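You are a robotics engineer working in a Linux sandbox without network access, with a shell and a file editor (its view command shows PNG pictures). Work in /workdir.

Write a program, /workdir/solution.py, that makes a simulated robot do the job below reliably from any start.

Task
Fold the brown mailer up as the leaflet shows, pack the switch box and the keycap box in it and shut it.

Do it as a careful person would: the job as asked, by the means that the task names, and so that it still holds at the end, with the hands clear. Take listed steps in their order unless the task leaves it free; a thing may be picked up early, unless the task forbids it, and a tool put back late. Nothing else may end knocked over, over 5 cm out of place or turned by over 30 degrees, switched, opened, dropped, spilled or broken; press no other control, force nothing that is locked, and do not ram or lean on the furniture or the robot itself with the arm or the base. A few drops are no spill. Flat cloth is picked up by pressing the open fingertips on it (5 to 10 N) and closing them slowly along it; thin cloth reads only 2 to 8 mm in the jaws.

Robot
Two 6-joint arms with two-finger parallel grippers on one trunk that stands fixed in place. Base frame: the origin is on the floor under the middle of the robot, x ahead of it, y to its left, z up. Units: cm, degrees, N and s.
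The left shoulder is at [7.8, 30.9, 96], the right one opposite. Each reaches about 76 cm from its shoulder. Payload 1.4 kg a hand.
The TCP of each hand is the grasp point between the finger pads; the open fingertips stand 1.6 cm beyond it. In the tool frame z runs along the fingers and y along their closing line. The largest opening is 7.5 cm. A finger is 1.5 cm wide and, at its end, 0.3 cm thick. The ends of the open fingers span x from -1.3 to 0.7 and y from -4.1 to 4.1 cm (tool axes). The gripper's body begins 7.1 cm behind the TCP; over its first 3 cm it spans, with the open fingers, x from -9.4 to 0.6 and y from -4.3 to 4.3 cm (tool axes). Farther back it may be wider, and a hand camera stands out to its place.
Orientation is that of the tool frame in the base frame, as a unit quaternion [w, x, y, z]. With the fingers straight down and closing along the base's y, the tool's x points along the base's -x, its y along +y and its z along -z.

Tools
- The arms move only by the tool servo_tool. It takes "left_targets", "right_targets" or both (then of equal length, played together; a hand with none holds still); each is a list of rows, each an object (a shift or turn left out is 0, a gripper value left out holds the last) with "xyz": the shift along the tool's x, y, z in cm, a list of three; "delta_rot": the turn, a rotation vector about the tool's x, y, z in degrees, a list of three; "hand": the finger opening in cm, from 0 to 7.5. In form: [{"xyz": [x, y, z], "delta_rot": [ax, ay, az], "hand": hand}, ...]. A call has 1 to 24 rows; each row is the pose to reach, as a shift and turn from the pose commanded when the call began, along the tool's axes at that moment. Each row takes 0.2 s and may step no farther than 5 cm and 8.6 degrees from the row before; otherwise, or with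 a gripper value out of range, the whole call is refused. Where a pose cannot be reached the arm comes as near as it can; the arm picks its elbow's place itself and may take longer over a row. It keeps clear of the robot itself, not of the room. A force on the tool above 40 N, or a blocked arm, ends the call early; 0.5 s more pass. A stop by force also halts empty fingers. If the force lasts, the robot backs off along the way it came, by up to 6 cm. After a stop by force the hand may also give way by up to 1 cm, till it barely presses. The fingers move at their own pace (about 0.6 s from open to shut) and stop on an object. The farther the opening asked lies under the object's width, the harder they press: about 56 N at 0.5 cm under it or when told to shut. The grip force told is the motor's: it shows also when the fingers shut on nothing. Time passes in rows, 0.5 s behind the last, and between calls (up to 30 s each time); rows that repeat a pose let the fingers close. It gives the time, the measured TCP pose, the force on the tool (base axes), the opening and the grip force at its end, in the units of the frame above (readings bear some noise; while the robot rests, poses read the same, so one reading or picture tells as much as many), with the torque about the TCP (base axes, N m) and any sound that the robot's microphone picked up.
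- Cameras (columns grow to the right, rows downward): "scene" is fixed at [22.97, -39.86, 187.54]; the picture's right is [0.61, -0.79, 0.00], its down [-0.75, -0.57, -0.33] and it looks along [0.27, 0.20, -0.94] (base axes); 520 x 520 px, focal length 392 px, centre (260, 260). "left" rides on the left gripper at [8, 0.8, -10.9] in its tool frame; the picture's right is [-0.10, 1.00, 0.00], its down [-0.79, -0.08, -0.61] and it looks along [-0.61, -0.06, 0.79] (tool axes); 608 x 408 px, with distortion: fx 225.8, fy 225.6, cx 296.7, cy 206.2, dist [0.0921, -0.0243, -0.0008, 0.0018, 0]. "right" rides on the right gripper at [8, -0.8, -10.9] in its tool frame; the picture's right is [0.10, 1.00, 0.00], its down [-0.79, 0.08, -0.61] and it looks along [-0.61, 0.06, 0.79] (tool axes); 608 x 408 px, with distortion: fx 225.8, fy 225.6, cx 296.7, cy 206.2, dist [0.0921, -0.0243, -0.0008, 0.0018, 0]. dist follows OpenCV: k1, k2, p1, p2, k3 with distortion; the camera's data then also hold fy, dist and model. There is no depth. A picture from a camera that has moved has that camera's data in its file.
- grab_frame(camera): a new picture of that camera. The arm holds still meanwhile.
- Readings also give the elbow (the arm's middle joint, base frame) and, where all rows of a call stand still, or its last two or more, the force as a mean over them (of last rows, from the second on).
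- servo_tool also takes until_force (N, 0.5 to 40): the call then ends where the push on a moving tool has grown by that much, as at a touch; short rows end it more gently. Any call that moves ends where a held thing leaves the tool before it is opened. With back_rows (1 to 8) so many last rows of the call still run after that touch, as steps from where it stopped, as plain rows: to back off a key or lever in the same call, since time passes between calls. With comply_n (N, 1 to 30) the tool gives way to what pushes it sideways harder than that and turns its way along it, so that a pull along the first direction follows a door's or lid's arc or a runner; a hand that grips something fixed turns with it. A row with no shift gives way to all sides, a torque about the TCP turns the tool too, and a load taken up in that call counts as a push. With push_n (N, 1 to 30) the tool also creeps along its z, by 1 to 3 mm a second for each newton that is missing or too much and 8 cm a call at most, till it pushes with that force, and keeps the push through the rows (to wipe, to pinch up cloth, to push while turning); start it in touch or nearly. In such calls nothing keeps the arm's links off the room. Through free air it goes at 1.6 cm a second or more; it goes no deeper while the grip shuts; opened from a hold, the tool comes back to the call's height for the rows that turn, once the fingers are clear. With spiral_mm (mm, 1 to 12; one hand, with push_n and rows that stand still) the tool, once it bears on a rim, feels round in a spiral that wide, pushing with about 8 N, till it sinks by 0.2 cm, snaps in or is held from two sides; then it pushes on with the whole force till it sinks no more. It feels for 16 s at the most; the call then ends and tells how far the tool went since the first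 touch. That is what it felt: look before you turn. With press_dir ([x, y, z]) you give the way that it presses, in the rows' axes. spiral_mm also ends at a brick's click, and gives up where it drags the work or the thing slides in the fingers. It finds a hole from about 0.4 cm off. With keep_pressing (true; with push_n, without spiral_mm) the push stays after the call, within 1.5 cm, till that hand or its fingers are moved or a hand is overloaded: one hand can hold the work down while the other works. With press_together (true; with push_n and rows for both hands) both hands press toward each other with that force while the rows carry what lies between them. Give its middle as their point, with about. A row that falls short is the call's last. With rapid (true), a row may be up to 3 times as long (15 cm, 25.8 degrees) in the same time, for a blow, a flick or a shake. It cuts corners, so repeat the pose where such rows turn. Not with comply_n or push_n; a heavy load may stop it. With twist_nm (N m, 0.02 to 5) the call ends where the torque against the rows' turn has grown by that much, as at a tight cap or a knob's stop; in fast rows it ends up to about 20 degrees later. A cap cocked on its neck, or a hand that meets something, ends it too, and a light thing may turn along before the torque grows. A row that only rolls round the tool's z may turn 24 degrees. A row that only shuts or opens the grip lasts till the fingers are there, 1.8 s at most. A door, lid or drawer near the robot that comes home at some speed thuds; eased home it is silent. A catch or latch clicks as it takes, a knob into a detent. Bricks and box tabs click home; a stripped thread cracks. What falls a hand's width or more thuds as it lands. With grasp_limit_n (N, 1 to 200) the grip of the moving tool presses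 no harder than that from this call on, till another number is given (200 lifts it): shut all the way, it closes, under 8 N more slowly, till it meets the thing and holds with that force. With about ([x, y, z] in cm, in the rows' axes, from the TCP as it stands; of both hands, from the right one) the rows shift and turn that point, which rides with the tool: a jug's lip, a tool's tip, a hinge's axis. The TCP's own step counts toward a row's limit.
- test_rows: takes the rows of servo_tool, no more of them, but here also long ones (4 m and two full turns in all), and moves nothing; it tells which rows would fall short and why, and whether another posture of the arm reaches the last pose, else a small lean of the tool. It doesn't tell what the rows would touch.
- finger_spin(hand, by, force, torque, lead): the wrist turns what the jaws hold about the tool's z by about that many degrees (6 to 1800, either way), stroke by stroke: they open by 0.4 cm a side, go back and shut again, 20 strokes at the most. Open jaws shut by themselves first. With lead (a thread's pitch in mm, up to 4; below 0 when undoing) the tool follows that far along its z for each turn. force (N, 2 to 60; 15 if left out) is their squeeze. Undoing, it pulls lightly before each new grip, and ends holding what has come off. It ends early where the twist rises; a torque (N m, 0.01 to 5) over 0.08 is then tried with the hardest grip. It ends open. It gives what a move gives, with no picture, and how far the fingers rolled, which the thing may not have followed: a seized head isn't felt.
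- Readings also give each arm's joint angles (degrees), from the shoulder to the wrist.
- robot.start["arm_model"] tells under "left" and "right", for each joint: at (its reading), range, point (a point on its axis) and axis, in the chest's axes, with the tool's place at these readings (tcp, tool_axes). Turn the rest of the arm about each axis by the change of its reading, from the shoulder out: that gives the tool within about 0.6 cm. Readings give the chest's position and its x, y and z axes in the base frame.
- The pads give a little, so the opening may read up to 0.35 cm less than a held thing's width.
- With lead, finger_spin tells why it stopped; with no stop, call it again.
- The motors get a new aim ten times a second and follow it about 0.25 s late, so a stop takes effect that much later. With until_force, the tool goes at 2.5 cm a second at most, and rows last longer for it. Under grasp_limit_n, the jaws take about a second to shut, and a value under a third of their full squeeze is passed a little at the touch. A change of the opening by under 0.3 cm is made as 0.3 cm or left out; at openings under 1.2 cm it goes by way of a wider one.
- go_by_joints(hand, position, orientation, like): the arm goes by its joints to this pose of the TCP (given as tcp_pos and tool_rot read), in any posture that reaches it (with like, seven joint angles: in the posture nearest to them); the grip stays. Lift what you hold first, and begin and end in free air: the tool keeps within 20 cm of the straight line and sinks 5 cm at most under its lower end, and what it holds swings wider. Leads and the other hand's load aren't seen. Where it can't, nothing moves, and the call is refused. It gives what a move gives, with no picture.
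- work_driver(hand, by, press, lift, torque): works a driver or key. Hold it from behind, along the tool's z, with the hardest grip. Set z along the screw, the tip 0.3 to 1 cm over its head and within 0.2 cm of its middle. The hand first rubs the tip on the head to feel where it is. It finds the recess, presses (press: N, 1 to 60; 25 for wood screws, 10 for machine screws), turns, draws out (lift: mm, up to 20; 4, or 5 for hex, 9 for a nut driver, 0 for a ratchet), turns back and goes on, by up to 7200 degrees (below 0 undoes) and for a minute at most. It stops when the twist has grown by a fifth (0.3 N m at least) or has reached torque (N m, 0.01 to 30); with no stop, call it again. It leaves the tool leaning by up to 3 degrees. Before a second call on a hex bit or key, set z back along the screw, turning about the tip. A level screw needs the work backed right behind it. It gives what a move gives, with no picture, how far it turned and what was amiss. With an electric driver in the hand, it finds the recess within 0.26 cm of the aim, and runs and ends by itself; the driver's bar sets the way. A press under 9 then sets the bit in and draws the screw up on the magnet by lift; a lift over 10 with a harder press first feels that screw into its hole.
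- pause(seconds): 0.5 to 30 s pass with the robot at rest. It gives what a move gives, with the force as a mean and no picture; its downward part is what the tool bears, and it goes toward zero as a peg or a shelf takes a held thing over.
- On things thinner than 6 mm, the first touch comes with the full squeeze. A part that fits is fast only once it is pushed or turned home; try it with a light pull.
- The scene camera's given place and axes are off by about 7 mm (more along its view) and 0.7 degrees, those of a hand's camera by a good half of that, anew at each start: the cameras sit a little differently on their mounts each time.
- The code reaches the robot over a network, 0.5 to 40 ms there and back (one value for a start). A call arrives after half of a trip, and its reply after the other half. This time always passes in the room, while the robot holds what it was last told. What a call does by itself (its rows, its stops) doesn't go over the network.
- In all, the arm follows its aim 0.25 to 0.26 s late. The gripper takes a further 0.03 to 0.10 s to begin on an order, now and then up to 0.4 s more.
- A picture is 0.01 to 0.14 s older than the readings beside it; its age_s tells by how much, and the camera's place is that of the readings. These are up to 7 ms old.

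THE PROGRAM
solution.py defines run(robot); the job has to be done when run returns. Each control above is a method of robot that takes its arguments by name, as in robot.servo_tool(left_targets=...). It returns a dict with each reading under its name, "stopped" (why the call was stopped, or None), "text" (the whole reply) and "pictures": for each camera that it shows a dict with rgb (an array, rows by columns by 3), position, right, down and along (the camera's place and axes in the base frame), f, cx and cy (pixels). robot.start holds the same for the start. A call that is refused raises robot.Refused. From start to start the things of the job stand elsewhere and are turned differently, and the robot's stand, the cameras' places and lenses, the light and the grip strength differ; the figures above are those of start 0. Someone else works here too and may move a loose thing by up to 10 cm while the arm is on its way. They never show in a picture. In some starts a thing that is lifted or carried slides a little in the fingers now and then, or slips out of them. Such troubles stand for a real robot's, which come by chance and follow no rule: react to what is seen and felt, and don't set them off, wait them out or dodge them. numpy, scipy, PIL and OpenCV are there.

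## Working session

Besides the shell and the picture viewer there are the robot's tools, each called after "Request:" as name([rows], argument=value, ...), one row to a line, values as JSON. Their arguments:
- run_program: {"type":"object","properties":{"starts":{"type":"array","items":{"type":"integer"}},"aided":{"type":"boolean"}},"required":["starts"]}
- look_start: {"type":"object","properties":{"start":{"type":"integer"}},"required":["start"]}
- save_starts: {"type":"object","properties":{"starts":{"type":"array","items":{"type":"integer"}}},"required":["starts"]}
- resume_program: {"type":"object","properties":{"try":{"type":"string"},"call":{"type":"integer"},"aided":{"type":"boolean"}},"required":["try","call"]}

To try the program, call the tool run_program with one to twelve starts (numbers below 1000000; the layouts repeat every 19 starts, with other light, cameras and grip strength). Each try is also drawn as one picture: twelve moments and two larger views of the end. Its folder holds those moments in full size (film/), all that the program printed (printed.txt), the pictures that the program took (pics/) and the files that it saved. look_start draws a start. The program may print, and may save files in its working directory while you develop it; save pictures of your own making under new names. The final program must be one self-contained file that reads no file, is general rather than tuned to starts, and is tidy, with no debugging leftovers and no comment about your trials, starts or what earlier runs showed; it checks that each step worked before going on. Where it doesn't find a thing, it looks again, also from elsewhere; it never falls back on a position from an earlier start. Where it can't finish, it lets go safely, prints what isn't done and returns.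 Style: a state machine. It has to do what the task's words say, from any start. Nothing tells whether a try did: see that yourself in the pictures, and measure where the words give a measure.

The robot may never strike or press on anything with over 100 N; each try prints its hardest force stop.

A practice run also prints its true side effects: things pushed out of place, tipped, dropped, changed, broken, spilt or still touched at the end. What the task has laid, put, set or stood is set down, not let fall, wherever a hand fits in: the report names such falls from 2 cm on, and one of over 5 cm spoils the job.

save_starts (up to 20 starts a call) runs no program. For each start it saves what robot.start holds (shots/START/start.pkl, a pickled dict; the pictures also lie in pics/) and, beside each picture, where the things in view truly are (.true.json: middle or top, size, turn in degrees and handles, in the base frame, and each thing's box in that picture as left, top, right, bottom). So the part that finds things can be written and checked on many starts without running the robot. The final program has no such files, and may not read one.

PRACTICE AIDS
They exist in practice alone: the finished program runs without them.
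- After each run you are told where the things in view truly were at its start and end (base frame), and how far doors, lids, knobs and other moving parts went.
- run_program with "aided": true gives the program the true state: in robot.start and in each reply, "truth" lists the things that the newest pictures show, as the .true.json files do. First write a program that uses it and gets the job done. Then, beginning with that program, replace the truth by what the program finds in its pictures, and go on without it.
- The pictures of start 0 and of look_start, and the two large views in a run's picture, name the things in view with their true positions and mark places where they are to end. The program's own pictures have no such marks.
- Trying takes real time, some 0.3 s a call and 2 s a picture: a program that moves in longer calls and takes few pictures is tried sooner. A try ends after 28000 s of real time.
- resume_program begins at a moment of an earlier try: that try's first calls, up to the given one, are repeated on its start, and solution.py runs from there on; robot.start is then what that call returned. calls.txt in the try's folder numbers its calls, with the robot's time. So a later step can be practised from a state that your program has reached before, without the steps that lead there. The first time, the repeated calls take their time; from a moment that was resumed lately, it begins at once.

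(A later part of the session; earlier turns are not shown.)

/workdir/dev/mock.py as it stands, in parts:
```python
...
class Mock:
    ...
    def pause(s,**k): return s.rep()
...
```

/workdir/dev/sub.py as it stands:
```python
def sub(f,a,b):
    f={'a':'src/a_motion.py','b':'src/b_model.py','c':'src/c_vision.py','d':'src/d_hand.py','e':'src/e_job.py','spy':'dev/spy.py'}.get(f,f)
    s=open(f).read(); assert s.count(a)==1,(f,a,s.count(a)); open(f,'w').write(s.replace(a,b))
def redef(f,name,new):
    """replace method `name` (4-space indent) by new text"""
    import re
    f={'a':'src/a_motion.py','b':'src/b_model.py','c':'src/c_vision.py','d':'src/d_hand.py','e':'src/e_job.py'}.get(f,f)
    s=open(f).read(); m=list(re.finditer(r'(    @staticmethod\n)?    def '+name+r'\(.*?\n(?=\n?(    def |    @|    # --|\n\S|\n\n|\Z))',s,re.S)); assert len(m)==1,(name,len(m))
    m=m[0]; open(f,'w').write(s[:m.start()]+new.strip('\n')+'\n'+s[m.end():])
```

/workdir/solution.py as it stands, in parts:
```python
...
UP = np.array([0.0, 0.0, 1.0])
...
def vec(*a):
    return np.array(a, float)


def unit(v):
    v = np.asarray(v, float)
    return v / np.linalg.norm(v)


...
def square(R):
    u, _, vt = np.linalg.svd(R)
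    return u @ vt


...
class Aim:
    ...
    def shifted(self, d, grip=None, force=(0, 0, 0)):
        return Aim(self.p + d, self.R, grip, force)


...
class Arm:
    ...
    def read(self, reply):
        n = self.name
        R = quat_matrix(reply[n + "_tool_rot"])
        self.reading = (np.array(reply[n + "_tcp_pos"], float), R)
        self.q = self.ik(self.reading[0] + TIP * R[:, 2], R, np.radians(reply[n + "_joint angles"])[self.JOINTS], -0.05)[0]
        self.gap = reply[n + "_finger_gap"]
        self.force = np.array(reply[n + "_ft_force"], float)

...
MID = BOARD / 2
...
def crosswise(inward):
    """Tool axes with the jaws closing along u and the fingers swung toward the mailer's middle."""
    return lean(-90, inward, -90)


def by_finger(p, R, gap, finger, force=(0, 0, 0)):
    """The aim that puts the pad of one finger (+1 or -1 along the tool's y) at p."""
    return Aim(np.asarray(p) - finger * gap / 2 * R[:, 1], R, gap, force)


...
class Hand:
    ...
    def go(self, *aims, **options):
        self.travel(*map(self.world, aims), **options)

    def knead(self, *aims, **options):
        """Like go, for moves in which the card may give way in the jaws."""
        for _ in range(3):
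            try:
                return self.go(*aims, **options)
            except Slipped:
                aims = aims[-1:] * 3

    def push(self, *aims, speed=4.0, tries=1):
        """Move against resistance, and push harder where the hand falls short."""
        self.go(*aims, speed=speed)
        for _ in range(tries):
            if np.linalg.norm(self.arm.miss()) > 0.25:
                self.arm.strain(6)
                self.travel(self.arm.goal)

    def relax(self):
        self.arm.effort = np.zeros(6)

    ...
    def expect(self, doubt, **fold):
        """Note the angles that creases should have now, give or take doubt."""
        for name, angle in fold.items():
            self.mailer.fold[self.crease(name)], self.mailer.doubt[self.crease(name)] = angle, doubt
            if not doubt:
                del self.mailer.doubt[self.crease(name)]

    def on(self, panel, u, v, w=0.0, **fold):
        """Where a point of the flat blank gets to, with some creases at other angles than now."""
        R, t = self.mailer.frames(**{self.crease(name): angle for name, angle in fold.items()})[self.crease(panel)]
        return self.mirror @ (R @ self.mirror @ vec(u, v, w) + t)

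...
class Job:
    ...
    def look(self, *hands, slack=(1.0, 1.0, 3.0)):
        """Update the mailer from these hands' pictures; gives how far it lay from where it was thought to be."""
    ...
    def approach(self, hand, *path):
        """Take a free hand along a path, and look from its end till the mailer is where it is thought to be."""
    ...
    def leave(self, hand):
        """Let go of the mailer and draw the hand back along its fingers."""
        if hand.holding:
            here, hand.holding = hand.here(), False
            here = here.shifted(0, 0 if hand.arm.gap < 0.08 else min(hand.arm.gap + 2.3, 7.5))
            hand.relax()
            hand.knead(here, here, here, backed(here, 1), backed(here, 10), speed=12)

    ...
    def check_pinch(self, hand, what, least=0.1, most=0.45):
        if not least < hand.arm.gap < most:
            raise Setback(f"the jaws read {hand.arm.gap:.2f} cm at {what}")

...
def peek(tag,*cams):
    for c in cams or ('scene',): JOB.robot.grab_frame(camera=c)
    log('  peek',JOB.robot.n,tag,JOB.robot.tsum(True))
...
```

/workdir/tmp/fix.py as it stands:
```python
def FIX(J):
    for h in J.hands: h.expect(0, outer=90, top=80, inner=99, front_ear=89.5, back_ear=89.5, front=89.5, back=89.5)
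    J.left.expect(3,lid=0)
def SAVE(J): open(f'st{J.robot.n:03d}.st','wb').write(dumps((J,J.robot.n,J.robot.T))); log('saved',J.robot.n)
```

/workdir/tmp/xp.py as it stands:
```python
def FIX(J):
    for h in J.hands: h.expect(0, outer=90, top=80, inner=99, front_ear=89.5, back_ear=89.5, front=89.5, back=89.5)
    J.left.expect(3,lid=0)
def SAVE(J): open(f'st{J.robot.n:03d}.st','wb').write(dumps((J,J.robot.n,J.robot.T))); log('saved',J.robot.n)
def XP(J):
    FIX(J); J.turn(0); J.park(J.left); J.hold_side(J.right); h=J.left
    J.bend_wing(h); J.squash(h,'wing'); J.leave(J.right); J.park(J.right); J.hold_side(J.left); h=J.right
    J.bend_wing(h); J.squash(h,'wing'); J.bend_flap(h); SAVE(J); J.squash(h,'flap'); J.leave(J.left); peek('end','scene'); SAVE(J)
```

```bash
cd /workdir && dev/lg 1 'look|FAIL|END|call|saved'; dev/tr 'turn:|carry:|hold_side|park|approach'
```

```text
#### runs/080_start14
  look 358 r q0.99 d-0.1,0.0,-0.7| look 367 r q1.06 d-0.3,0.0,-1.0| look 372 l q0.95 d0.2,0.4,-0.9| look 381 l q0.88 d0.1,0.8,-0.5!| look 391 l q0.96 d-0.1,0.6,-1.0| look 396 l q1.01 d-0.3,-0.0,-0.0| look 401 r q0.96 d-0.0,-0.3,-0.1| look 413 r q0.98 d0.1,-0.8,0.1!| look 424 r q0.99 d0.0,-0.7,0.1| look 427 r q0.76 d0.1,-0.2,-0.5|saved 436| look 439 r q0.72 d0.1,0.6,0.6
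FAIL 445 Setback the jaws read 0.00 cm at the lid and its flap [] M47.7,0.4,-2 B=91 T=64 F=90 fe+=90 i+=104 i-=100 L=6 o+=90 w+=99 w-=100|
362 leave:895   r(-5.1,7.8,12.3) e(0.0,0.1,0.2) g2.54 M47.5,0.0,0
367 look:861 grab  M47.5,0.0,0 fe-=89
373 bend_wing:1407   l(5.0,14.4,14.4) e(0.1,0.1,0.1) g4.01 M47.5,0.4,0
374 bend_wing:1408   l(5.1,9.5,10.7) e(-0.1,-0.2,0.1) g0.22 M47.5,0.4,-1
375 bend_wing:1410   l(3.2,6.6,10.8) e(-0.3,-0.5,0.2) g0.22 M47.5,0.3,-1 w+=108
376 bend_wing:1411 paus  M47.6,0.3,-1
378 bend_wing:1412   l(-1.7,11.6,15.8) e(0.2,-0.0,0.2) g3.00 M47.6,0.3,-1 w+=63
382 squash:1429   l(5.1,12.7,11.2) e(-0.0,-0.1,-0.2) g5.02 M47.6,0.3,-1
383 squash:1429   l(4.8,12.8,11.3) e(-0.3,0.1,-0.1) g5.02 M47.6,0.3,-1
384 squash:1429   l(5.2,12.7,11.4) e(0.1,0.0,-0.0) g5.02 M47.6,0.3,-1
385 squash:1430   l(5.2,5.1,12.1) e(0.4,-0.7,0.7) g5.02 M47.6,0.3,-1 L=-3 w+=133
386 squash:1432   l(5.2,5.2,11.8) e(-0.4,0.2,0.4) g0.55 M47.6,0.3,-1 L=-0 w+=172
387 squash:1434 paus  M47.6,0.3,0
389 squash:1435   l(2.4,5.0,11.4) e(0.0,0.1,-0.0) g7.01 M47.6,0.3,-1 w+=100
390 squash:1436   l(2.4,18.1,14.4) e(0.1,0.1,-0.0) g7.01 M47.6,0.3,-1
392 leave:895   r(-9.8,9.6,10.9) e(-0.0,0.0,0.0) g3.17 M47.1,0.2,-3
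402 bend_wing:1407   r(5.1,14.4,14.5) e(0.0,0.0,0.2) g3.96 M47.2,-0.1,-3
403 bend_wing:1407   r(4.9,14.4,14.0) e(-0.2,0.0,-0.3) g3.96 M47.2,-0.1,-3
404 bend_wing:1407   r(5.2,14.3,14.4) e(0.1,-0.1,0.1) g3.96 M47.2,-0.1,-3
405 bend_wing:1407   r(5.1,14.4,14.4) e(-0.0,0.0,0.1) g3.96 M47.2,-0.1,-3
406 bend_wing:1408   r(4.9,9.7,10.3) e(-0.2,0.0,-0.3) g0.22 M47.1,-0.1,-3
407 bend_wing:1410   r(3.0,6.8,10.4) e(-0.5,-0.3,-0.3) g0.22 M47.1,-0.1,-3 w-=108
408 bend_wing:1411 paus  M47.2,-0.1,-3
410 bend_wing:1412   r(-2.0,11.5,15.7) e(-0.1,-0.1,0.1) g3.00 M47.2,0.0,-3 w-=63
414 squash:1429   r(5.3,12.5,11.5) e(0.2,-0.2,0.1) g5.02 M47.2,0.0,-3
415 squash:1429   r(4.8,12.6,11.3) e(-0.3,0.0,-0.2) g5.02 M47.2,0.0,-3
416 squash:1429   r(5.3,12.6,11.6) e(0.1,-0.1,0.1) g5.02 M47.2,0.0,-3
417 squash:1429   r(5.0,12.7,11.5) e(-0.2,0.0,0.1) g5.02 M47.2,0.0,-3
418 squash:1430   r(5.3,5.0,12.3) e(0.5,-0.8,0.8) g5.02 M47.2,0.0,-3 L=-3 w-=140
419 squash:1432   r(5.0,5.0,11.7) e(-0.6,0.0,0.3) g0.65 M47.2,0.0,-3 L=-1 w-=172
420 squash:1434 paus  M47.2,0.0,-3
422 squash:1435   r(2.4,4.9,11.4) e(0.0,-0.0,0.0) g7.01 M47.2,0.0,-3 w-=100
423 squash:1436   r(2.5,18.2,14.5) e(0.2,0.3,0.1) g7.01 M47.2,0.0,-3
428 bend_flap:1446   r(5.6,10.8,20.8) e(0.2,-0.3,-0.0) g4.01 M47.2,0.0,-3
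429 bend_flap:1446   r(5.3,11.1,21.0) e(-0.1,-0.0,0.1) g4.01 M47.2,0.0,-3
430 bend_flap:1446   r(5.3,11.1,20.3) e(-0.1,0.0,-0.5) g4.01 M47.2,0.0,-3
431 bend_flap:1446   r(5.3,11.2,21.0) e(-0.1,0.1,0.2) g4.01 M47.2,0.0,-3
432 bend_flap:1447   r(5.4,4.6,18.3) e(0.1,-0.0,0.0) g0.22 M47.2,0.0,-3
433 bend_flap:1449   r(5.6,4.9,15.9) e(0.5,0.3,0.3) g0.22 M47.3,-0.1,-3 t1 B=86 T=101 L=-10
434 bend_flap:1451 paus  M47.4,-0.1,-3 t1
435 bend_flap:1451 grab  M47.4,-0.1,-3 t1
436 bend_flap:1452   r(0.4,12.0,18.2) e(0.0,-0.0,-0.1) g3.00 M47.4,-0.1,-3 B=89 T=59 L=0 t+=77
440 squash:1429   r(4.9,2.8,21.1) e(0.2,-0.2,-0.0) g5.02 M47.4,-0.1,-3
441 squash:1429   r(4.3,2.9,20.8) e(-0.3,-0.1,-0.3) g5.02 M47.4,-0.1,-3
442 squash:1429   r(4.7,3.1,21.3) e(0.1,0.1,0.2) g5.02 M47.4,-0.1,-3
443 squash:1429   r(4.9,3.0,21.3) e(0.2,0.0,0.2) g5.02 M47.4,-0.1,-3
444 squash:1430   r(4.1,3.2,14.7) e(-0.3,0.2,1.0) g5.04 M47.4,-0.1,-3 T=116
445 squash:1432   r(6.1,2.8,13.5) e(0.6,-0.2,0.8) g0.00 M47.7,0.4,-2 B=91 T=64 L=6
```

```bash
cd /workdir && python3 - <<'E'
exec(open('dev/sub.py').read())
redef('e','squash','''
    def squash(self, hand, name):
        """Sweep a bent wing or flap round with one finger and press it flat on the lid, so that it springs back to square."""
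        flap = name == "flap"
        spot, R, away, most = ((24.9, 3), crosswise(58), UP, 5.5) if flap else ((16.4, 11.25), crosswise(65), V, 3)

        def sweep(angle, lid, force=0.0):
            p, ahead = (hand.on(name, *spot, -0.6, lid=lid, **{name: a}) for a in (angle, angle + 1))
            return by_finger(p, R, 5, -1, force * unit(ahead - p))

        def astride(grip, behind, force=0.0):
            return by_finger(hand.on(name, *spot, MID, lid=0, **{name: 180}) + behind * U + 0.7 * away, R, grip, 1, -force * away)
        self.approach(hand, sweep(hand.angle(name), hand.angle("lid")).shifted(2.5 * away + vec(0, 6, 2), 5))
        start, lid = hand.angle(name), hand.angle("lid")
        hand.go(sweep(start, lid).shifted(2.5 * away), settle=True)
        hand.go(sweep(start, lid), *(sweep(angle, lid + flap * np.interp(angle, [start, 80, 95, 135], [0, 6, 5, 0]), min((angle - start) / 8, most))
                                     for angle in np.linspace(start, 135, 8)[1:]), speed=4)
        hand.push(astride(4, 0.5, most), astride(3, 0.3, most))
        hand.go(*(astride(grip, 0.1, most * min(grip, 1)) for grip in (2, 1, 0.5, 0, 0, 0)))
        hand.relax()
        self.check_pinch(hand, f"the lid and its {name}", 0.35, 1.0)
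        if flap:
            self.robot.pause(seconds=15)
        hand.knead(*(astride(grip, 0.6) for grip in (1.5, 3, 4.5, 6, 7, 7)))
        hand.go(astride(7, 0.6).shifted(7 * away), astride(7, 0.6).shifted(7 * away + vec(0, 6, 3)), speed=12)
        hand.expect(5, **{name: 104 if flap else 94})
        self.look(hand)
''')
E
cat tmp/fix.py - > tmp/xp.py <<'E'
def XP(J):
    h=J.right
    J.squash(h,'flap'); J.leave(J.left); peek('end','scene'); SAVE(J)
E
dev/mk 1 "" runs/080_start14/st436.st tmp/xp.py; sed -i 's/^CHEAT=/PEEK=1;CHEAT=/' solution.py
```

```text
(no output)
```

Request:
resume_program(try="080_start14", call=436, aided=true)

```text
start 14: the program ran to its end; ended at 735 s after 14 calls; force stops 0; side effects: mailer left side is still touched; mailer left inner is still touched; picture: runs/081_start14/film.png
truly, at the start (base frame, cm): brown mailer middle [36.1, 0.4, 74.1], turned -77.0 degrees; switch box middle [42.2, 24.4, 74.8], turned -14.0 degrees; brown mailer inside top [36.5, 0.5, 74.3], turned -77.0 degrees; keycap box middle [35.9, -25.5, 74.8], turned -23.0 degrees; brown mailer right front ear middle [30.9, -11.9, 74.1], turned to -0.0 degrees (shut 90.0, open 0.0); brown mailer left inner wall middle [31.9, 18.0, 74.1], turned to -0.0 degrees (shut 90.0, open 0.0); brown mailer left wall top middle [32.6, 15.0, 74.1], turned to -0.0 degrees (shut 90.0, open 0.0); brown mailer left outer wall middle [33.4, 11.8, 74.1], turned to -0.0 degrees (shut 90.0, open 0.0); brown mailer right outer wall middle [38.8, -11.0, 74.1], turned to -0.0 degrees (shut 90.0, open 0.0); brown mailer left back ear middle [41.3, 12.7, 74.1], turned to 0.0 degrees (shut 90.0, open 0.0); brown mailer right wall top middle [39.6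, -14.2, 74.1], turned to -0.0 degrees (shut 90.0, open 0.0); brown mailer right inner wall middle [40.3, -17.2, 74.1], turned to -0.0 degrees (shut 90.0, open 0.0); brown mailer front wall middle [28.3, -1.5, 74.1], turned to 0.0 degrees (shut 90.0, open 0.0); brown mailer left front ear middle [25.9, 9.0, 74.1], turned to -0.0 degrees (shut 90.0, open 0.0); brown mailer left lid wing middle [49.3, 13.7, 74.1], turned to 0.0 degrees (shut 90.0, open 0.0); brown mailer right back ear middle [46.3, -8.2, 74.1], turned to 0.0 degrees (shut 90.0, open 0.0)
truly, at the end (base frame, cm): brown mailer middle [48.2, 0.9, 74.2], turned -90.0 degrees; switch box middle [48.3, 1.3, 75.2], turned -92.0 degrees; brown mailer inside top [48.6, 0.9, 74.3], turned -90.0 degrees; keycap box middle [48.5, 0.7, 76.9], turned 89.0 degrees; brown mailer left front ear middle [45.4, 9.4, 77.0], turned to 89.5 degrees (shut 90.0, open 0.0); brown mailer left wall top middle [48.3, 9.4, 80.1], turned to 76.2 degrees (shut 90.0, open 0.0); brown mailer left inner wall middle [48.3, 9.1, 77.3], turned to 104.0 degrees (shut 90.0, open 0.0); brown mailer left outer wall middle [48.3, 9.7, 77.1], turned to 89.8 degrees (shut 90.0, open 0.0); brown mailer right lid wing middle [50.7, -6.5, 84.7], turned to 99.6 degrees (shut 90.0, open 0.0); brown mailer lid middle [52.8, 0.8, 85.0], turned to 7.6 degrees (shut 90.0, open 0.0); brown mailer tuck flap middle [49.8, 0.8, 90.6], turned to 66.8 degrees (shut 90.0, open 0.0); brown mailer left lid wing middle [50.8, 8.2, 84.7], turned to 99.4 degrees (shut 90.0, open 0.0); brown mailer front wall middle [43.0, 0.9, 77.0], turned to 89.7 degrees (shut 90.0, open 0.0); brown mailer right wall top middle [48.2, -7.7, 80.0], turned to 79.5 degrees (shut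 90.0, open 0.0); brown mailer back wall middle [53.4, 0.8, 77.1], turned to 89.3 degrees (shut 90.0, open 0.0); brown mailer right inner wall middle [48.2, -7.3, 77.3], turned to 99.7 degrees (shut 90.0, open 0.0)
truly, parts that move: brown mailer right front ear turns from 90 (shut) to 0 (open) degrees: -0 at the start, -0 to -0 on the way, -0 at the end; brown mailer left inner wall turns from 90 (shut) to 0 (open) degrees: -0 at the start, -0 to 104 on the way, 104 at the end; brown mailer left wall top turns from 90 (shut) to 0 (open) degrees: -0 at the start, -0 to 79 on the way, 76.2 at the end; brown mailer left outer wall turns from 90 (shut) to 0 (open) degrees: -0 at the start, -0 to 90.3 on the way, 89.8 at the end; brown mailer right outer wall turns from 90 (shut) to 0 (open) degrees: -0 at the start, -0 to 90 on the way, 89.6 at the end; brown mailer left back ear turns from 90 (shut) to 0 (open) degrees: 0 at the start, 0 to 89.7 on the way, 89.5 at the end; brown mailer right wall top turns from 90 (shut) to 0 (open) degrees: -0 at the start, -0 to 80.4 on the way, 79.5 at the end; brown mailer right inner wall turns from 90 (shut) to 0 (open) degrees: -0 at the start, -0 to 100.3 on the way, 99.7 at the end
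```

```bash
cd /workdir && dev/lg 1 'look|FAIL|END|call|saved'; dev/tr 'turn:|carry:|hold_side|park|approach'
```

```text
#### runs/081_start14
  look 439 r q0.79 d0.1,0.6,0.5| call 447 ['stopped in row 7 (right hand): the held thing left the tool; the commanded pose is now the measured one']
FAIL 447 Slipped stopped in row 7 (right hand): the held thing left the tool; the commanded pose is now the measured one ['travel:771', 'move:210', 'send:227'] M48.2,0.9,0 B=89 T=67 F=90 fe+=90 i+=104 i-=100 L=8 o+=90 o-=90 w+=99 w-=100|
439 look:861 grab  M47.4,-0.1,-3 o-=90 t-=80
440 squash:1429   r(4.5,2.8,21.0) e(-0.1,-0.2,-0.1) g5.02 M47.4,-0.1,-3
441 squash:1429   r(5.0,3.0,21.4) e(0.3,0.0,0.3) g5.02 M47.4,-0.1,-3
442 squash:1429   r(4.5,3.0,21.0) e(-0.2,-0.0,-0.1) g5.02 M47.4,-0.1,-3
443 squash:1429   r(4.8,3.0,20.9) e(0.1,0.0,-0.1) g5.02 M47.4,-0.1,-3
444 squash:1430   r(4.1,3.6,14.5) e(-0.3,0.6,0.8) g5.04 M47.4,0.0,-3 T=116
445 squash:1432   r(2.1,3.1,13.8) e(-1.9,0.1,1.2) g3.14 M47.6,0.2,-2 L=15
446 squash:1432   r(2.7,2.7,13.8) e(-1.4,-0.3,1.1) g3.14 M47.9,0.6,-1
447 squash:1433   r(7.1,3.1,12.2) e(1.8,0.1,-0.5) g0.00 M48.2,0.9,0 T=67 L=8
```

```bash
cd /workdir; wc -l src/*; cat src/a_motion.py
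```

```text
  257 src/a_motion.py
  130 src/b_model.py
  317 src/c_vision.py
  119 src/d_hand.py
  721 src/e_job.py
 1544 total
import numpy as np
import cv2

HANDS = ("left", "right")
UP = np.array([0.0, 0.0, 1.0])
TIP = 1.4            # from the TCP to the fingertips, cm


# ---------------------------------------------------------------- geometry

def vec(*a):
    return np.array(a, float)


def unit(v):
    v = np.asarray(v, float)
    return v / np.linalg.norm(v)


def exp_rot(v):
    return cv2.Rodrigues(np.asarray(v, float))[0]


def log_rot(R):
    w = 0.5 * vec(R[2, 1] - R[1, 2], R[0, 2] - R[2, 0], R[1, 0] - R[0, 1])
    s, c = np.linalg.norm(w), 0.5 * (np.trace(R) - 1)
    if s < 1e-5:
        return w if c > 0 else cv2.Rodrigues(R)[0].ravel()
    return w * np.arctan2(s, c) / s


def rot(axis, deg):
    return exp_rot(unit(axis) * np.radians(deg))


def square(R):
    u, _, vt = np.linalg.svd(R)
    return u @ vt


def quat_matrix(q):
    w, x, y, z = unit(q)
    return np.array([[1 - 2 * (y * y + z * z), 2 * (x * y - w * z), 2 * (x * z + w * y)],
                     [2 * (x * y + w * z), 1 - 2 * (x * x + z * z), 2 * (y * z - w * x)],
                     [2 * (x * z - w * y), 2 * (y * z + w * x), 1 - 2 * (x * x + y * y)]])


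def heading(deg):
    return vec(np.cos(np.radians(deg)), np.sin(np.radians(deg)), 0)


def wrap(deg):
    return (deg + 180) % 360 - 180


def lean(toward, deg, yaw):
    """Tool axes: upright with the camera looking along yaw, then the fingers swung by deg toward a heading."""
    upright = np.column_stack([-heading(yaw), heading(yaw + 90), -UP])
    return rot(heading(toward - 90), deg) @ upright


class Aim:
    """A fingertip pose, with the jaw opening and the force that the tip is to exert."""

    def __init__(self, p, R, grip=None, force=(0, 0, 0)):
        self.p, self.R, self.grip, self.force = np.array(p, float), R, grip, np.array(force, float)

    def toward(self, other, s):
        R = self.R @ exp_rot(s * log_rot(self.R.T @ other.R))
        return Aim(self.p + s * (other.p - self.p), R, other.grip, self.force + s * (other.force - self.force))

    def shifted(self, d, grip=None, force=(0, 0, 0)):
        return Aim(self.p + d, self.R, grip, force)


# ---------------------------------------------------------------- arms

class Blocked(Exception):
    """A move ended early."""


class Slipped(Blocked):
    """A move ended because the jaws lost what they held."""


class Arm:
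    """One arm: kinematics, calibration, and aims that make up for the joints' friction and softness."""

    PLAY = np.radians([0.26, 0.12, 0.55, 0.45, 0.42, 0.38])     # lag of a moving joint behind its aim
    SAG = np.radians([0, 0.27, -0.1, 0, 0, 0])
    STIFFNESS = vec(80, 80, 80, 10, 10, 10) * 100               # N cm / rad
    JOINTS = [0, 1, 3, 4, 5, 6]

    def __init__(self, name, start):
        model, k = start["arm_model"][name], self.JOINTS
        chest = np.array(start["chest position"], float)
        self.name = name
        self.home = np.radians(model["at"])[k]
        self.limits = np.radians(model["range"])[k]
        self.points = np.array(model["point"])[k] + chest
        self.axes = np.array([unit(a) for a in np.array(model["axis"])[k]])
        self.R0 = square(np.array(model["tool_axes"]).T)
        self.p0 = np.array(model["tcp"]) + chest + TIP * self.R0[:, 2]
        self.offset = np.zeros(6)        # true joint angles less the read ones
        self.read(start)
        self.resync()

    def fk(self, q):
        """Fingertip place, tool axes and Jacobian."""
        R, t, points, axes = np.eye(3), np.zeros(3), np.empty((6, 3)), np.empty((6, 3))
        for i in range(6):
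            points[i], axes[i] = R @ self.points[i] + t, R @ self.axes[i]
            r = exp_rot(self.axes[i] * (q[i] - self.home[i]))
            t, R = t + R @ (self.points[i] - r @ self.points[i]), R @ r
        p = R @ self.p0 + t
        return p, R @ self.R0, np.vstack([np.cross(axes, p - points).T, axes.T])

    def ik(self, p, R, q, margin=0.0):
        """Joint angles nearest to a pose, and what is left of the error; the tip's place goes before its axes."""
        weight = vec(1, 1, 1, 6, 6, 6)
        low, high = self.limits[:, 0] + margin, self.limits[:, 1] - margin
        low[2] += 3 * margin
        for _ in range(40):
            here, axes, J = self.fk(q)
            e, J = weight * np.r_[p - here, log_rot(R @ axes.T)], weight[:, None] * J
            step = np.linalg.solve(J.T @ J + 0.3 * np.eye(6), J.T @ e)
            free = ~((q <= low) & (step < 0) | (q >= high) & (step > 0))
            if not free.all():
                J = J * free
                step = np.linalg.solve(J.T @ J + 0.3 * np.eye(6), J.T @ e)
            q = np.clip(q + step * min(1.0, 0.4 / (np.abs(step).max() + 1e-12)), low, high)
            if np.abs(step).max() < 1e-4:
                break
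        return q, np.linalg.norm(e)

    def read(self, reply):
        n = self.name
        R = quat_matrix(reply[n + "_tool_rot"])
        self.reading = (np.array(reply[n + "_tcp_pos"], float), R)
        self.q = self.ik(self.reading[0] + TIP * R[:, 2], R, np.radians(reply[n + "_joint angles"])[self.JOINTS], -0.05)[0]
        self.gap = reply[n + "_finger_gap"]
        self.force = np.array(reply[n + "_ft_force"], float)

    def pose(self):
        """Where the fingertips truly are."""
        return Aim(*self.fk(self.q + self.offset)[:2])

    def resync(self):
        self.sent = self.reading
        self.goal, self.q_goal = self.pose(), self.q.copy()
        self.lead, self.nudge, self.effort = np.zeros(6), np.zeros(6), np.zeros(6)

    def command(self, aim):
        """The TCP pose to send so that the fingertips get to aim."""
        q = self.ik(aim.p, aim.R, self.q_goal + self.offset, np.radians(5))[0] - self.offset
        step = q - self.q_goal
        self.lead = np.clip(self.lead + 6 * step / np.radians(0.5), -1, 1)
        self.nudge *= np.exp(-np.abs(step) / np.radians(2))
        self.goal, self.q_goal = aim, q
        _, R, J = self.fk(q)
        shoulder = vec(0, 1, 0, 0, 0, 0) * np.radians(abs(J[2, 1] - np.cross(J[3:, 1], 13 * R[:, 2])[2]))
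        q = q + self.lead * (self.PLAY + 0.019 * shoulder) + self.SAG - 0.01 * shoulder
        q = q + self.nudge + self.effort + J[:3].T @ aim.force / self.STIFFNESS
        p, R, _ = self.fk(np.clip(q, self.limits[:, 0] + 0.03, self.limits[:, 1] - 0.03))
        return p - TIP * R[:, 2], R

    def miss(self):
        return self.fk(self.q_goal + self.offset)[0] - self.pose().p

    def correct(self):
        """Lean each joint's aim toward what is left of its error."""
        J = self.fk(self.q_goal)[2] * vec(1, 1, 1, 12, 12, 12)[:, None]
        e = np.linalg.solve(J.T @ J + 60 * np.eye(6), J.T @ J @ (self.q_goal - self.q))
        off = np.abs(e) > np.radians(0.1)
        self.nudge = np.clip(self.nudge + 0.8 * e * (off & (self.lead * np.sign(e) > 0.7)), -0.05, 0.05)
        self.lead = np.where(off, np.sign(e), self.lead)

    def strain(self, most):
        """Push harder toward the aim, by no more than so many newtons."""
        levers = np.maximum(np.linalg.norm(self.fk(self.q_goal)[2][:3], axis=0), 6)
        effort = self.effort + 0.9 * (self.q_goal - self.q)
        self.effort = np.clip(effort, -most * levers / self.STIFFNESS, most * levers / self.STIFFNESS)


class Rig:
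    """Both arms, moved along paths of fingertip aims."""

    def __init__(self, robot):
        self.robot, self.reply, self.heard = robot, robot.start, ""
        self.arms = {h: Arm(h, robot.start) for h in HANDS}

    def take(self, reply):
        self.reply = reply
        self.heard += " ".join(line for line in reply["text"].split("\n") if "click" in line or "thud" in line)
        for arm in self.arms.values():
            arm.read(reply)

    def move(self, paths, speed=18.0, **options):
        """Play the hands' paths together, point by point; speed in cm/s."""
        paths = {h: p if isinstance(p, list) else [p] for h, p in paths.items()}
        rows = {h: [] for h in paths}
        for k in range(max(map(len, paths.values()))):
            legs = {h: (self.arms[h].goal, p[min(k, len(p) - 1)]) for h, p in paths.items()}
            count = max(max(np.linalg.norm(b.p - a.p) / (0.2 * speed), np.linalg.norm(log_rot(a.R.T @ b.R)) / 0.11,
                            np.linalg.norm(b.force - a.force) / 2.0, 1) for a, b in legs.values())
            count = int(np.ceil(count - 1e-6))
            for i in range(1, count + 1):
                for h, (a, b) in legs.items():
                    rows[h].append((*self.arms[h].command(a.toward(b, i / count)), b.grip))
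        self.send(rows, options)

    def send(self, rows, options):
        rows = self.subdivide(rows)
        for first in range(0, len(next(iter(rows.values()))), 24):
            targets = {}
            for h, line in rows.items():
                p0, R0 = self.arms[h].sent
                targets[h + "_targets"] = [
                    {"xyz": (R0.T @ (p - p0)).tolist(), "delta_rot": np.degrees(log_rot(R0.T @ R)).tolist(),
                     **({} if grip is None else {"hand": float(grip)})} for p, R, grip in line[first:first + 24]]
                self.arms[h].sent = line[first:first + 24][-1][:2]
            self.take(self.robot.servo_tool(**targets, **options))
            if self.reply["stopped"] or "out of reach" in self.reply["text"]:
                for h in rows:
                    self.arms[h].resync()
                why = self.reply["stopped"] or next(line for line in self.reply["text"].split("\n") if "out of reach" in line)
                raise (Slipped if "left the tool" in why else Blocked)(why)

    def subdivide(self, rows):
        """Split the rows that step farther than the servo allows."""
        last = {h: Aim(*self.arms[h].sent) for h in rows}
        out = {h: [] for h in rows}
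        for step in zip(*rows.values()):
            aims = {h: Aim(*row) for h, row in zip(rows, step)}
            count = int(1 + max(max(np.linalg.norm(a.p - last[h].p) / 4.7, np.linalg.norm(log_rot(last[h].R.T @ a.R)) / 0.14)
                                for h, a in aims.items()))
            for h, a in aims.items():
                out[h] += [(b.p, b.R, b.grip) for b in (last[h].toward(a, (i + 1) / count) for i in range(count))]
            last = aims
        return out

    def settle(self, hands, within=0.15, tries=3):
        """Bring the hands onto their aims by what the readings tell."""
        for _ in range(tries):
            off = [self.arms[h] for h in hands if np.linalg.norm(self.arms[h].miss()) > within]
            if not off:
                break
            for arm in off:
                arm.correct()
            self.move({arm.name: arm.goal for arm in off})

    def anchor(self, hand):
        """In free air, give the servo an absolute aim; rows count from it."""
        self.arms[hand].resync()
        self.take(self.robot.go_by_joints(hand=hand, position=self.reply[hand + "_tcp_pos"],
                                          orientation=self.reply[hand + "_tool_rot"],
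                                          like=self.reply[hand + "_joint angles"]))
```

```bash
cd /workdir; cat src/b_model.py; cat src/d_hand.py
```

```text
# ---------------------------------------------------------------- the mailer and the boxes

TABLE = 74.0         # height of the table top
BOARD = 0.3          # thickness of the card
MID = BOARD / 2


def whole(half):
    return half + [(u, -v) for u, v in half[::-1] if v]


def cut_blank():
    """The flat blank's panels as name: (parent, point on the crease, direction away from it, outline).

    u runs from the floor's middle toward the lid and v to the left; a name's last sign tells the side.
    """
    panels = {
        "floor": (None, (0, 0), (1, 0), whole([(-5.15, 8.85), (5.15, 8.85)])),
        "front": ("floor", (-5.15, 0), (-1, 0), whole([(-9.9, 0), (-10.2, 0.7), (-10.9, 1), (-10.9, 8.5), (-5.15, 8.5)])),
        "back": ("floor", (5.15, 0), (1, 0), whole([(5.15, 8.5), (11, 8.5)])),
        "lid": ("back", (11, 0), (1, 0), whole([(11, 7.75), (20.93, 7.75)])),
        "flap": ("lid", (20.93, 0), (1, 0), whole([(20.93, 7.3), (24.5, 7.2), (25.6, 6.7), (26.05, 5.7)])),
    }
    ear = [(5.5, 8.5), (5.5, 13), (5.8, 13.3), (9.2, 13.3), (10.75, 11), (10.75, 8.5)]
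    wing = [(11.2, 7.75), (11.9, 9.6), (13.5, 11.3), (15.8, 12.65), (18.3, 12.65), (20.2, 7.75)]
    for s, tag in ((1, "+"), (-1, "-")):
        for name, parent, crease, outline in (
                ("front_ear", "front", 8.5, [(-u, v) for u, v in ear]),
                ("back_ear", "back", 8.5, ear),
                ("wing", "lid", 7.75, wing),
                ("outer", "floor", 8.85, [(-5.15, 8.85), (-5.15, 14.62), (5.15, 14.62), (5.15, 8.85)]),
                ("top", "outer" + tag, 14.62, [(-4.8, 14.62), (-4.8, 15.32), (4.8, 15.32), (4.8, 14.62)]),
                ("inner", "top" + tag, 15.32, [(-4.75, 15.32), (-4.75, 20.95), (4.75, 20.95), (4.75, 15.32)])):
            panels[name + tag] = (parent, (0, s * crease), (0, s), [(u, s * v) for u, v in outline])
    return panels


PANELS = cut_blank()
NAMES = list(PANELS)
CREASES = NAMES[1:]


def lineage(name):
    """The creases that carry a panel."""
    return [] if name == "floor" else [name] + lineage(PANELS[name][0])


def panel_raster():
    """The flat blank at ten cells to the cm, each cell holding its panel's number."""
    raster = np.full((600, 600), -1, np.int32)
    for k, name in enumerate(NAMES):
        cv2.fillPoly(raster, [np.int32(np.round(np.array(PANELS[name][3])[:, ::-1] * 10 + 300))], k)
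    return raster


RASTER = panel_raster()


def panel_at(uv):
    cell = np.clip(uv * 10 + 300.5, 0, 599).astype(int)
    return RASTER[cell[..., 0], cell[..., 1]]


def rim_samples():
    """Points along the panels' outlines: place, outward normal, panel, and the crease they lie on (or -1)."""
    rows = []
    for k, name in enumerate(NAMES):
        outline = np.array(PANELS[name][3], float)
        for a, b in zip(outline, np.roll(outline, -1, 0)):
            count, d = int(np.linalg.norm(b - a) / 0.5), unit(b - a)
            n = vec(d[1], -d[0]) * (1 if panel_at((a + b) / 2 + 0.2 * vec(-d[1], d[0])) == k else -1)
            for i in range(count if count > 1 else 0):
                p = a + (b - a) * (i + 0.5) / count
                other = panel_at(p + 0.16 * n)
                joined = other >= 0 and (PANELS[name][0] == NAMES[other] or PANELS[NAMES[other]][0] == name)
                rows.append((*p, *n, k, max(k, other) if joined else -1))
    rows = np.array(rows)
    return rows[:, :2], rows[:, 2:4], rows[:, 4].astype(int), rows[:, 5].astype(int)


RIM, RIM_NORMAL, RIM_PANEL, RIM_CREASE = rim_samples()


class Mailer:
    """Where the mailer's floor lies, and how far each crease is folded."""

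    def __init__(self, x, y, yaw):
        self.pose = vec(x, y, yaw)
        self.fold = dict.fromkeys(CREASES, 0.0)
        self.doubt = {}                  # how far off the angle of each crease that has been worked may be

    def frames(self, **fold):
        """For each panel the turn and shift that take it from the flat blank to its place, in the floor's axes."""
        frames = {"floor": (np.eye(3), np.zeros(3))}
        for name in CREASES:
            parent, pivot, away, _ = PANELS[name]
            R, t = frames[parent]
            r = exp_rot(np.radians(fold.get(name, self.fold[name])) * vec(away[1], -away[0], 0))
            pivot = vec(*pivot, MID)
            frames[name] = (R @ r, t + R @ (pivot - r @ pivot))
        return frames

    def place(self):
        return rot(UP, self.pose[2]), vec(*self.pose[:2], TABLE)

    def placed(self):
        """The panels' turns and the shifts of their middle planes, in the base frame."""
        R0, t0 = self.place()
        R, t = map(np.array, zip(*self.frames().values()))
        return R0 @ R, (t + MID * R[:, :, 2]) @ R0.T + t0

    def polygons(self):
        return [np.array(PANELS[name][3]) @ R[:, :2].T + t for name, R, t in zip(NAMES, *self.placed())]


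class Box:
    """One of the things to pack; pose is its middle and the heading of its length."""

    HEIGHT = 1.7

    def __init__(self, name, length, width, colour):
        self.name, self.length, self.width, self.colour = name, length, width, colour
        self.pose, self.base, self.packed = None, TABLE, False

    def corners(self, pose):
        along, across = self.length / 2 * heading(pose[2]), self.width / 2 * heading(pose[2] + 90)
        return np.array([vec(*pose[:2], self.base + z) + a * along + b * across
                         for z in (0, self.HEIGHT) for a, b in ((1, 1), (1, -1), (-1, -1), (-1, 1))])


# ---------------------------------------------------------------- hands at work on the mailer

U, V = vec(1, 0, 0), vec(0, 1, 0)


class Setback(Exception):
    """A step didn't work; the hands are to let go and take stock."""


def polar(deg):
    return np.cos(np.radians(deg)), np.sin(np.radians(deg))


def slant(inward, forward):
    """Tool axes with the jaws closing across v, the fingers swung toward the mailer's middle and toward its lid."""
    return rot(U, -inward) @ lean(0, forward, 0)


def crosswise(inward):
    """Tool axes with the jaws closing along u and the fingers swung toward the mailer's middle."""
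    return lean(-90, inward, -90)


def by_finger(p, R, gap, finger, force=(0, 0, 0)):
    """The aim that puts the pad of one finger (+1 or -1 along the tool's y) at p."""
    return Aim(np.asarray(p) - finger * gap / 2 * R[:, 1], R, gap, force)


def backed(aim, distance):
    return Aim(aim.p - distance * aim.R[:, 2], aim.R, aim.grip)


def gripping(aim, grip, rows=4):
    """Rows that stand still while the jaws move."""
    return [Aim(aim.p, aim.R, grip, aim.force)] * rows


class Hand:
    """One hand, with aims in the mailer's frame as seen from its own side: for the right hand v is mirrored."""

    def __init__(self, name, rig, mailer):
        self.name, self.rig, self.arm, self.mailer = name, rig, rig.arms[name], mailer
        self.sign = 1 if name == "left" else -1
        self.mirror = np.diag([1.0, self.sign, 1.0])
        self.latched = False             # whether the side wall on this hand's side is locked
        self.holding = False             # whether the hand has stayed on the mailer

    def mirrored(self, aim):
        m = self.mirror
        return Aim(m @ aim.p, m @ aim.R @ m, aim.grip, m @ aim.force)

    def world(self, aim):
        (R, t), aim = self.mailer.place(), self.mirrored(aim)
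        return Aim(R @ aim.p + t, R @ aim.R, aim.grip, R @ aim.force)

    def local(self, aim):
        R, t = self.mailer.place()
        return self.mirrored(Aim(R.T @ (aim.p - t), R.T @ aim.R, aim.grip, R.T @ aim.force))

    def here(self):
        return self.local(self.arm.goal)

    def travel(self, *aims, speed=18.0, settle=False):
        """Move through aims given in the base frame."""
        self.rig.move({self.name: list(aims)}, speed)
        if settle:
            self.rig.settle([self.name])

    def go(self, *aims, **options):
        self.travel(*map(self.world, aims), **options)

    def knead(self, *aims, **options):
        """Like go, for moves in which the card may give way in the jaws."""
        for _ in range(3):
            try:
                return self.go(*aims, **options)
            except Slipped:
                aims = aims[-1:] * 3

    def push(self, *aims, speed=4.0, tries=1):
        """Move against resistance, and push harder where the hand falls short."""
        self.go(*aims, speed=speed)
        for _ in range(tries):
            if np.linalg.norm(self.arm.miss()) > 0.25:
                self.arm.strain(6)
                self.travel(self.arm.goal)

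    def relax(self):
        self.arm.effort = np.zeros(6)

    def crease(self, name):
        return name if name in PANELS else name + ("+" if self.sign > 0 else "-")

    def angle(self, name):
        return self.mailer.fold[self.crease(name)]

    def expect(self, doubt, **fold):
        """Note the angles that creases should have now, give or take doubt."""
        for name, angle in fold.items():
            self.mailer.fold[self.crease(name)], self.mailer.doubt[self.crease(name)] = angle, doubt
            if not doubt:
                del self.mailer.doubt[self.crease(name)]

    def on(self, panel, u, v, w=0.0, **fold):
        """Where a point of the flat blank gets to, with some creases at other angles than now."""
        R, t = self.mailer.frames(**{self.crease(name): angle for name, angle in fold.items()})[self.crease(panel)]
        return self.mirror @ (R @ self.mirror @ vec(u, v, w) + t)

    def natural(self, p):
        """The tool axes that come easiest to the arm at a point on the table."""
        x, y = p[0] - 8, p[1] - 31 * self.sign
        toward = np.degrees(np.arctan2(y, x))
        return lean(toward, np.interp(np.hypot(x, y), [36, 44, 66], [0, 8, 54]), toward)

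    def reaches(self, aim):
        """Whether the arm gets to an aim in the base frame with room to spare in its joints."""
        return self.arm.ik(aim.p, aim.R, self.arm.q, np.radians(10))[1] < 0.3
```

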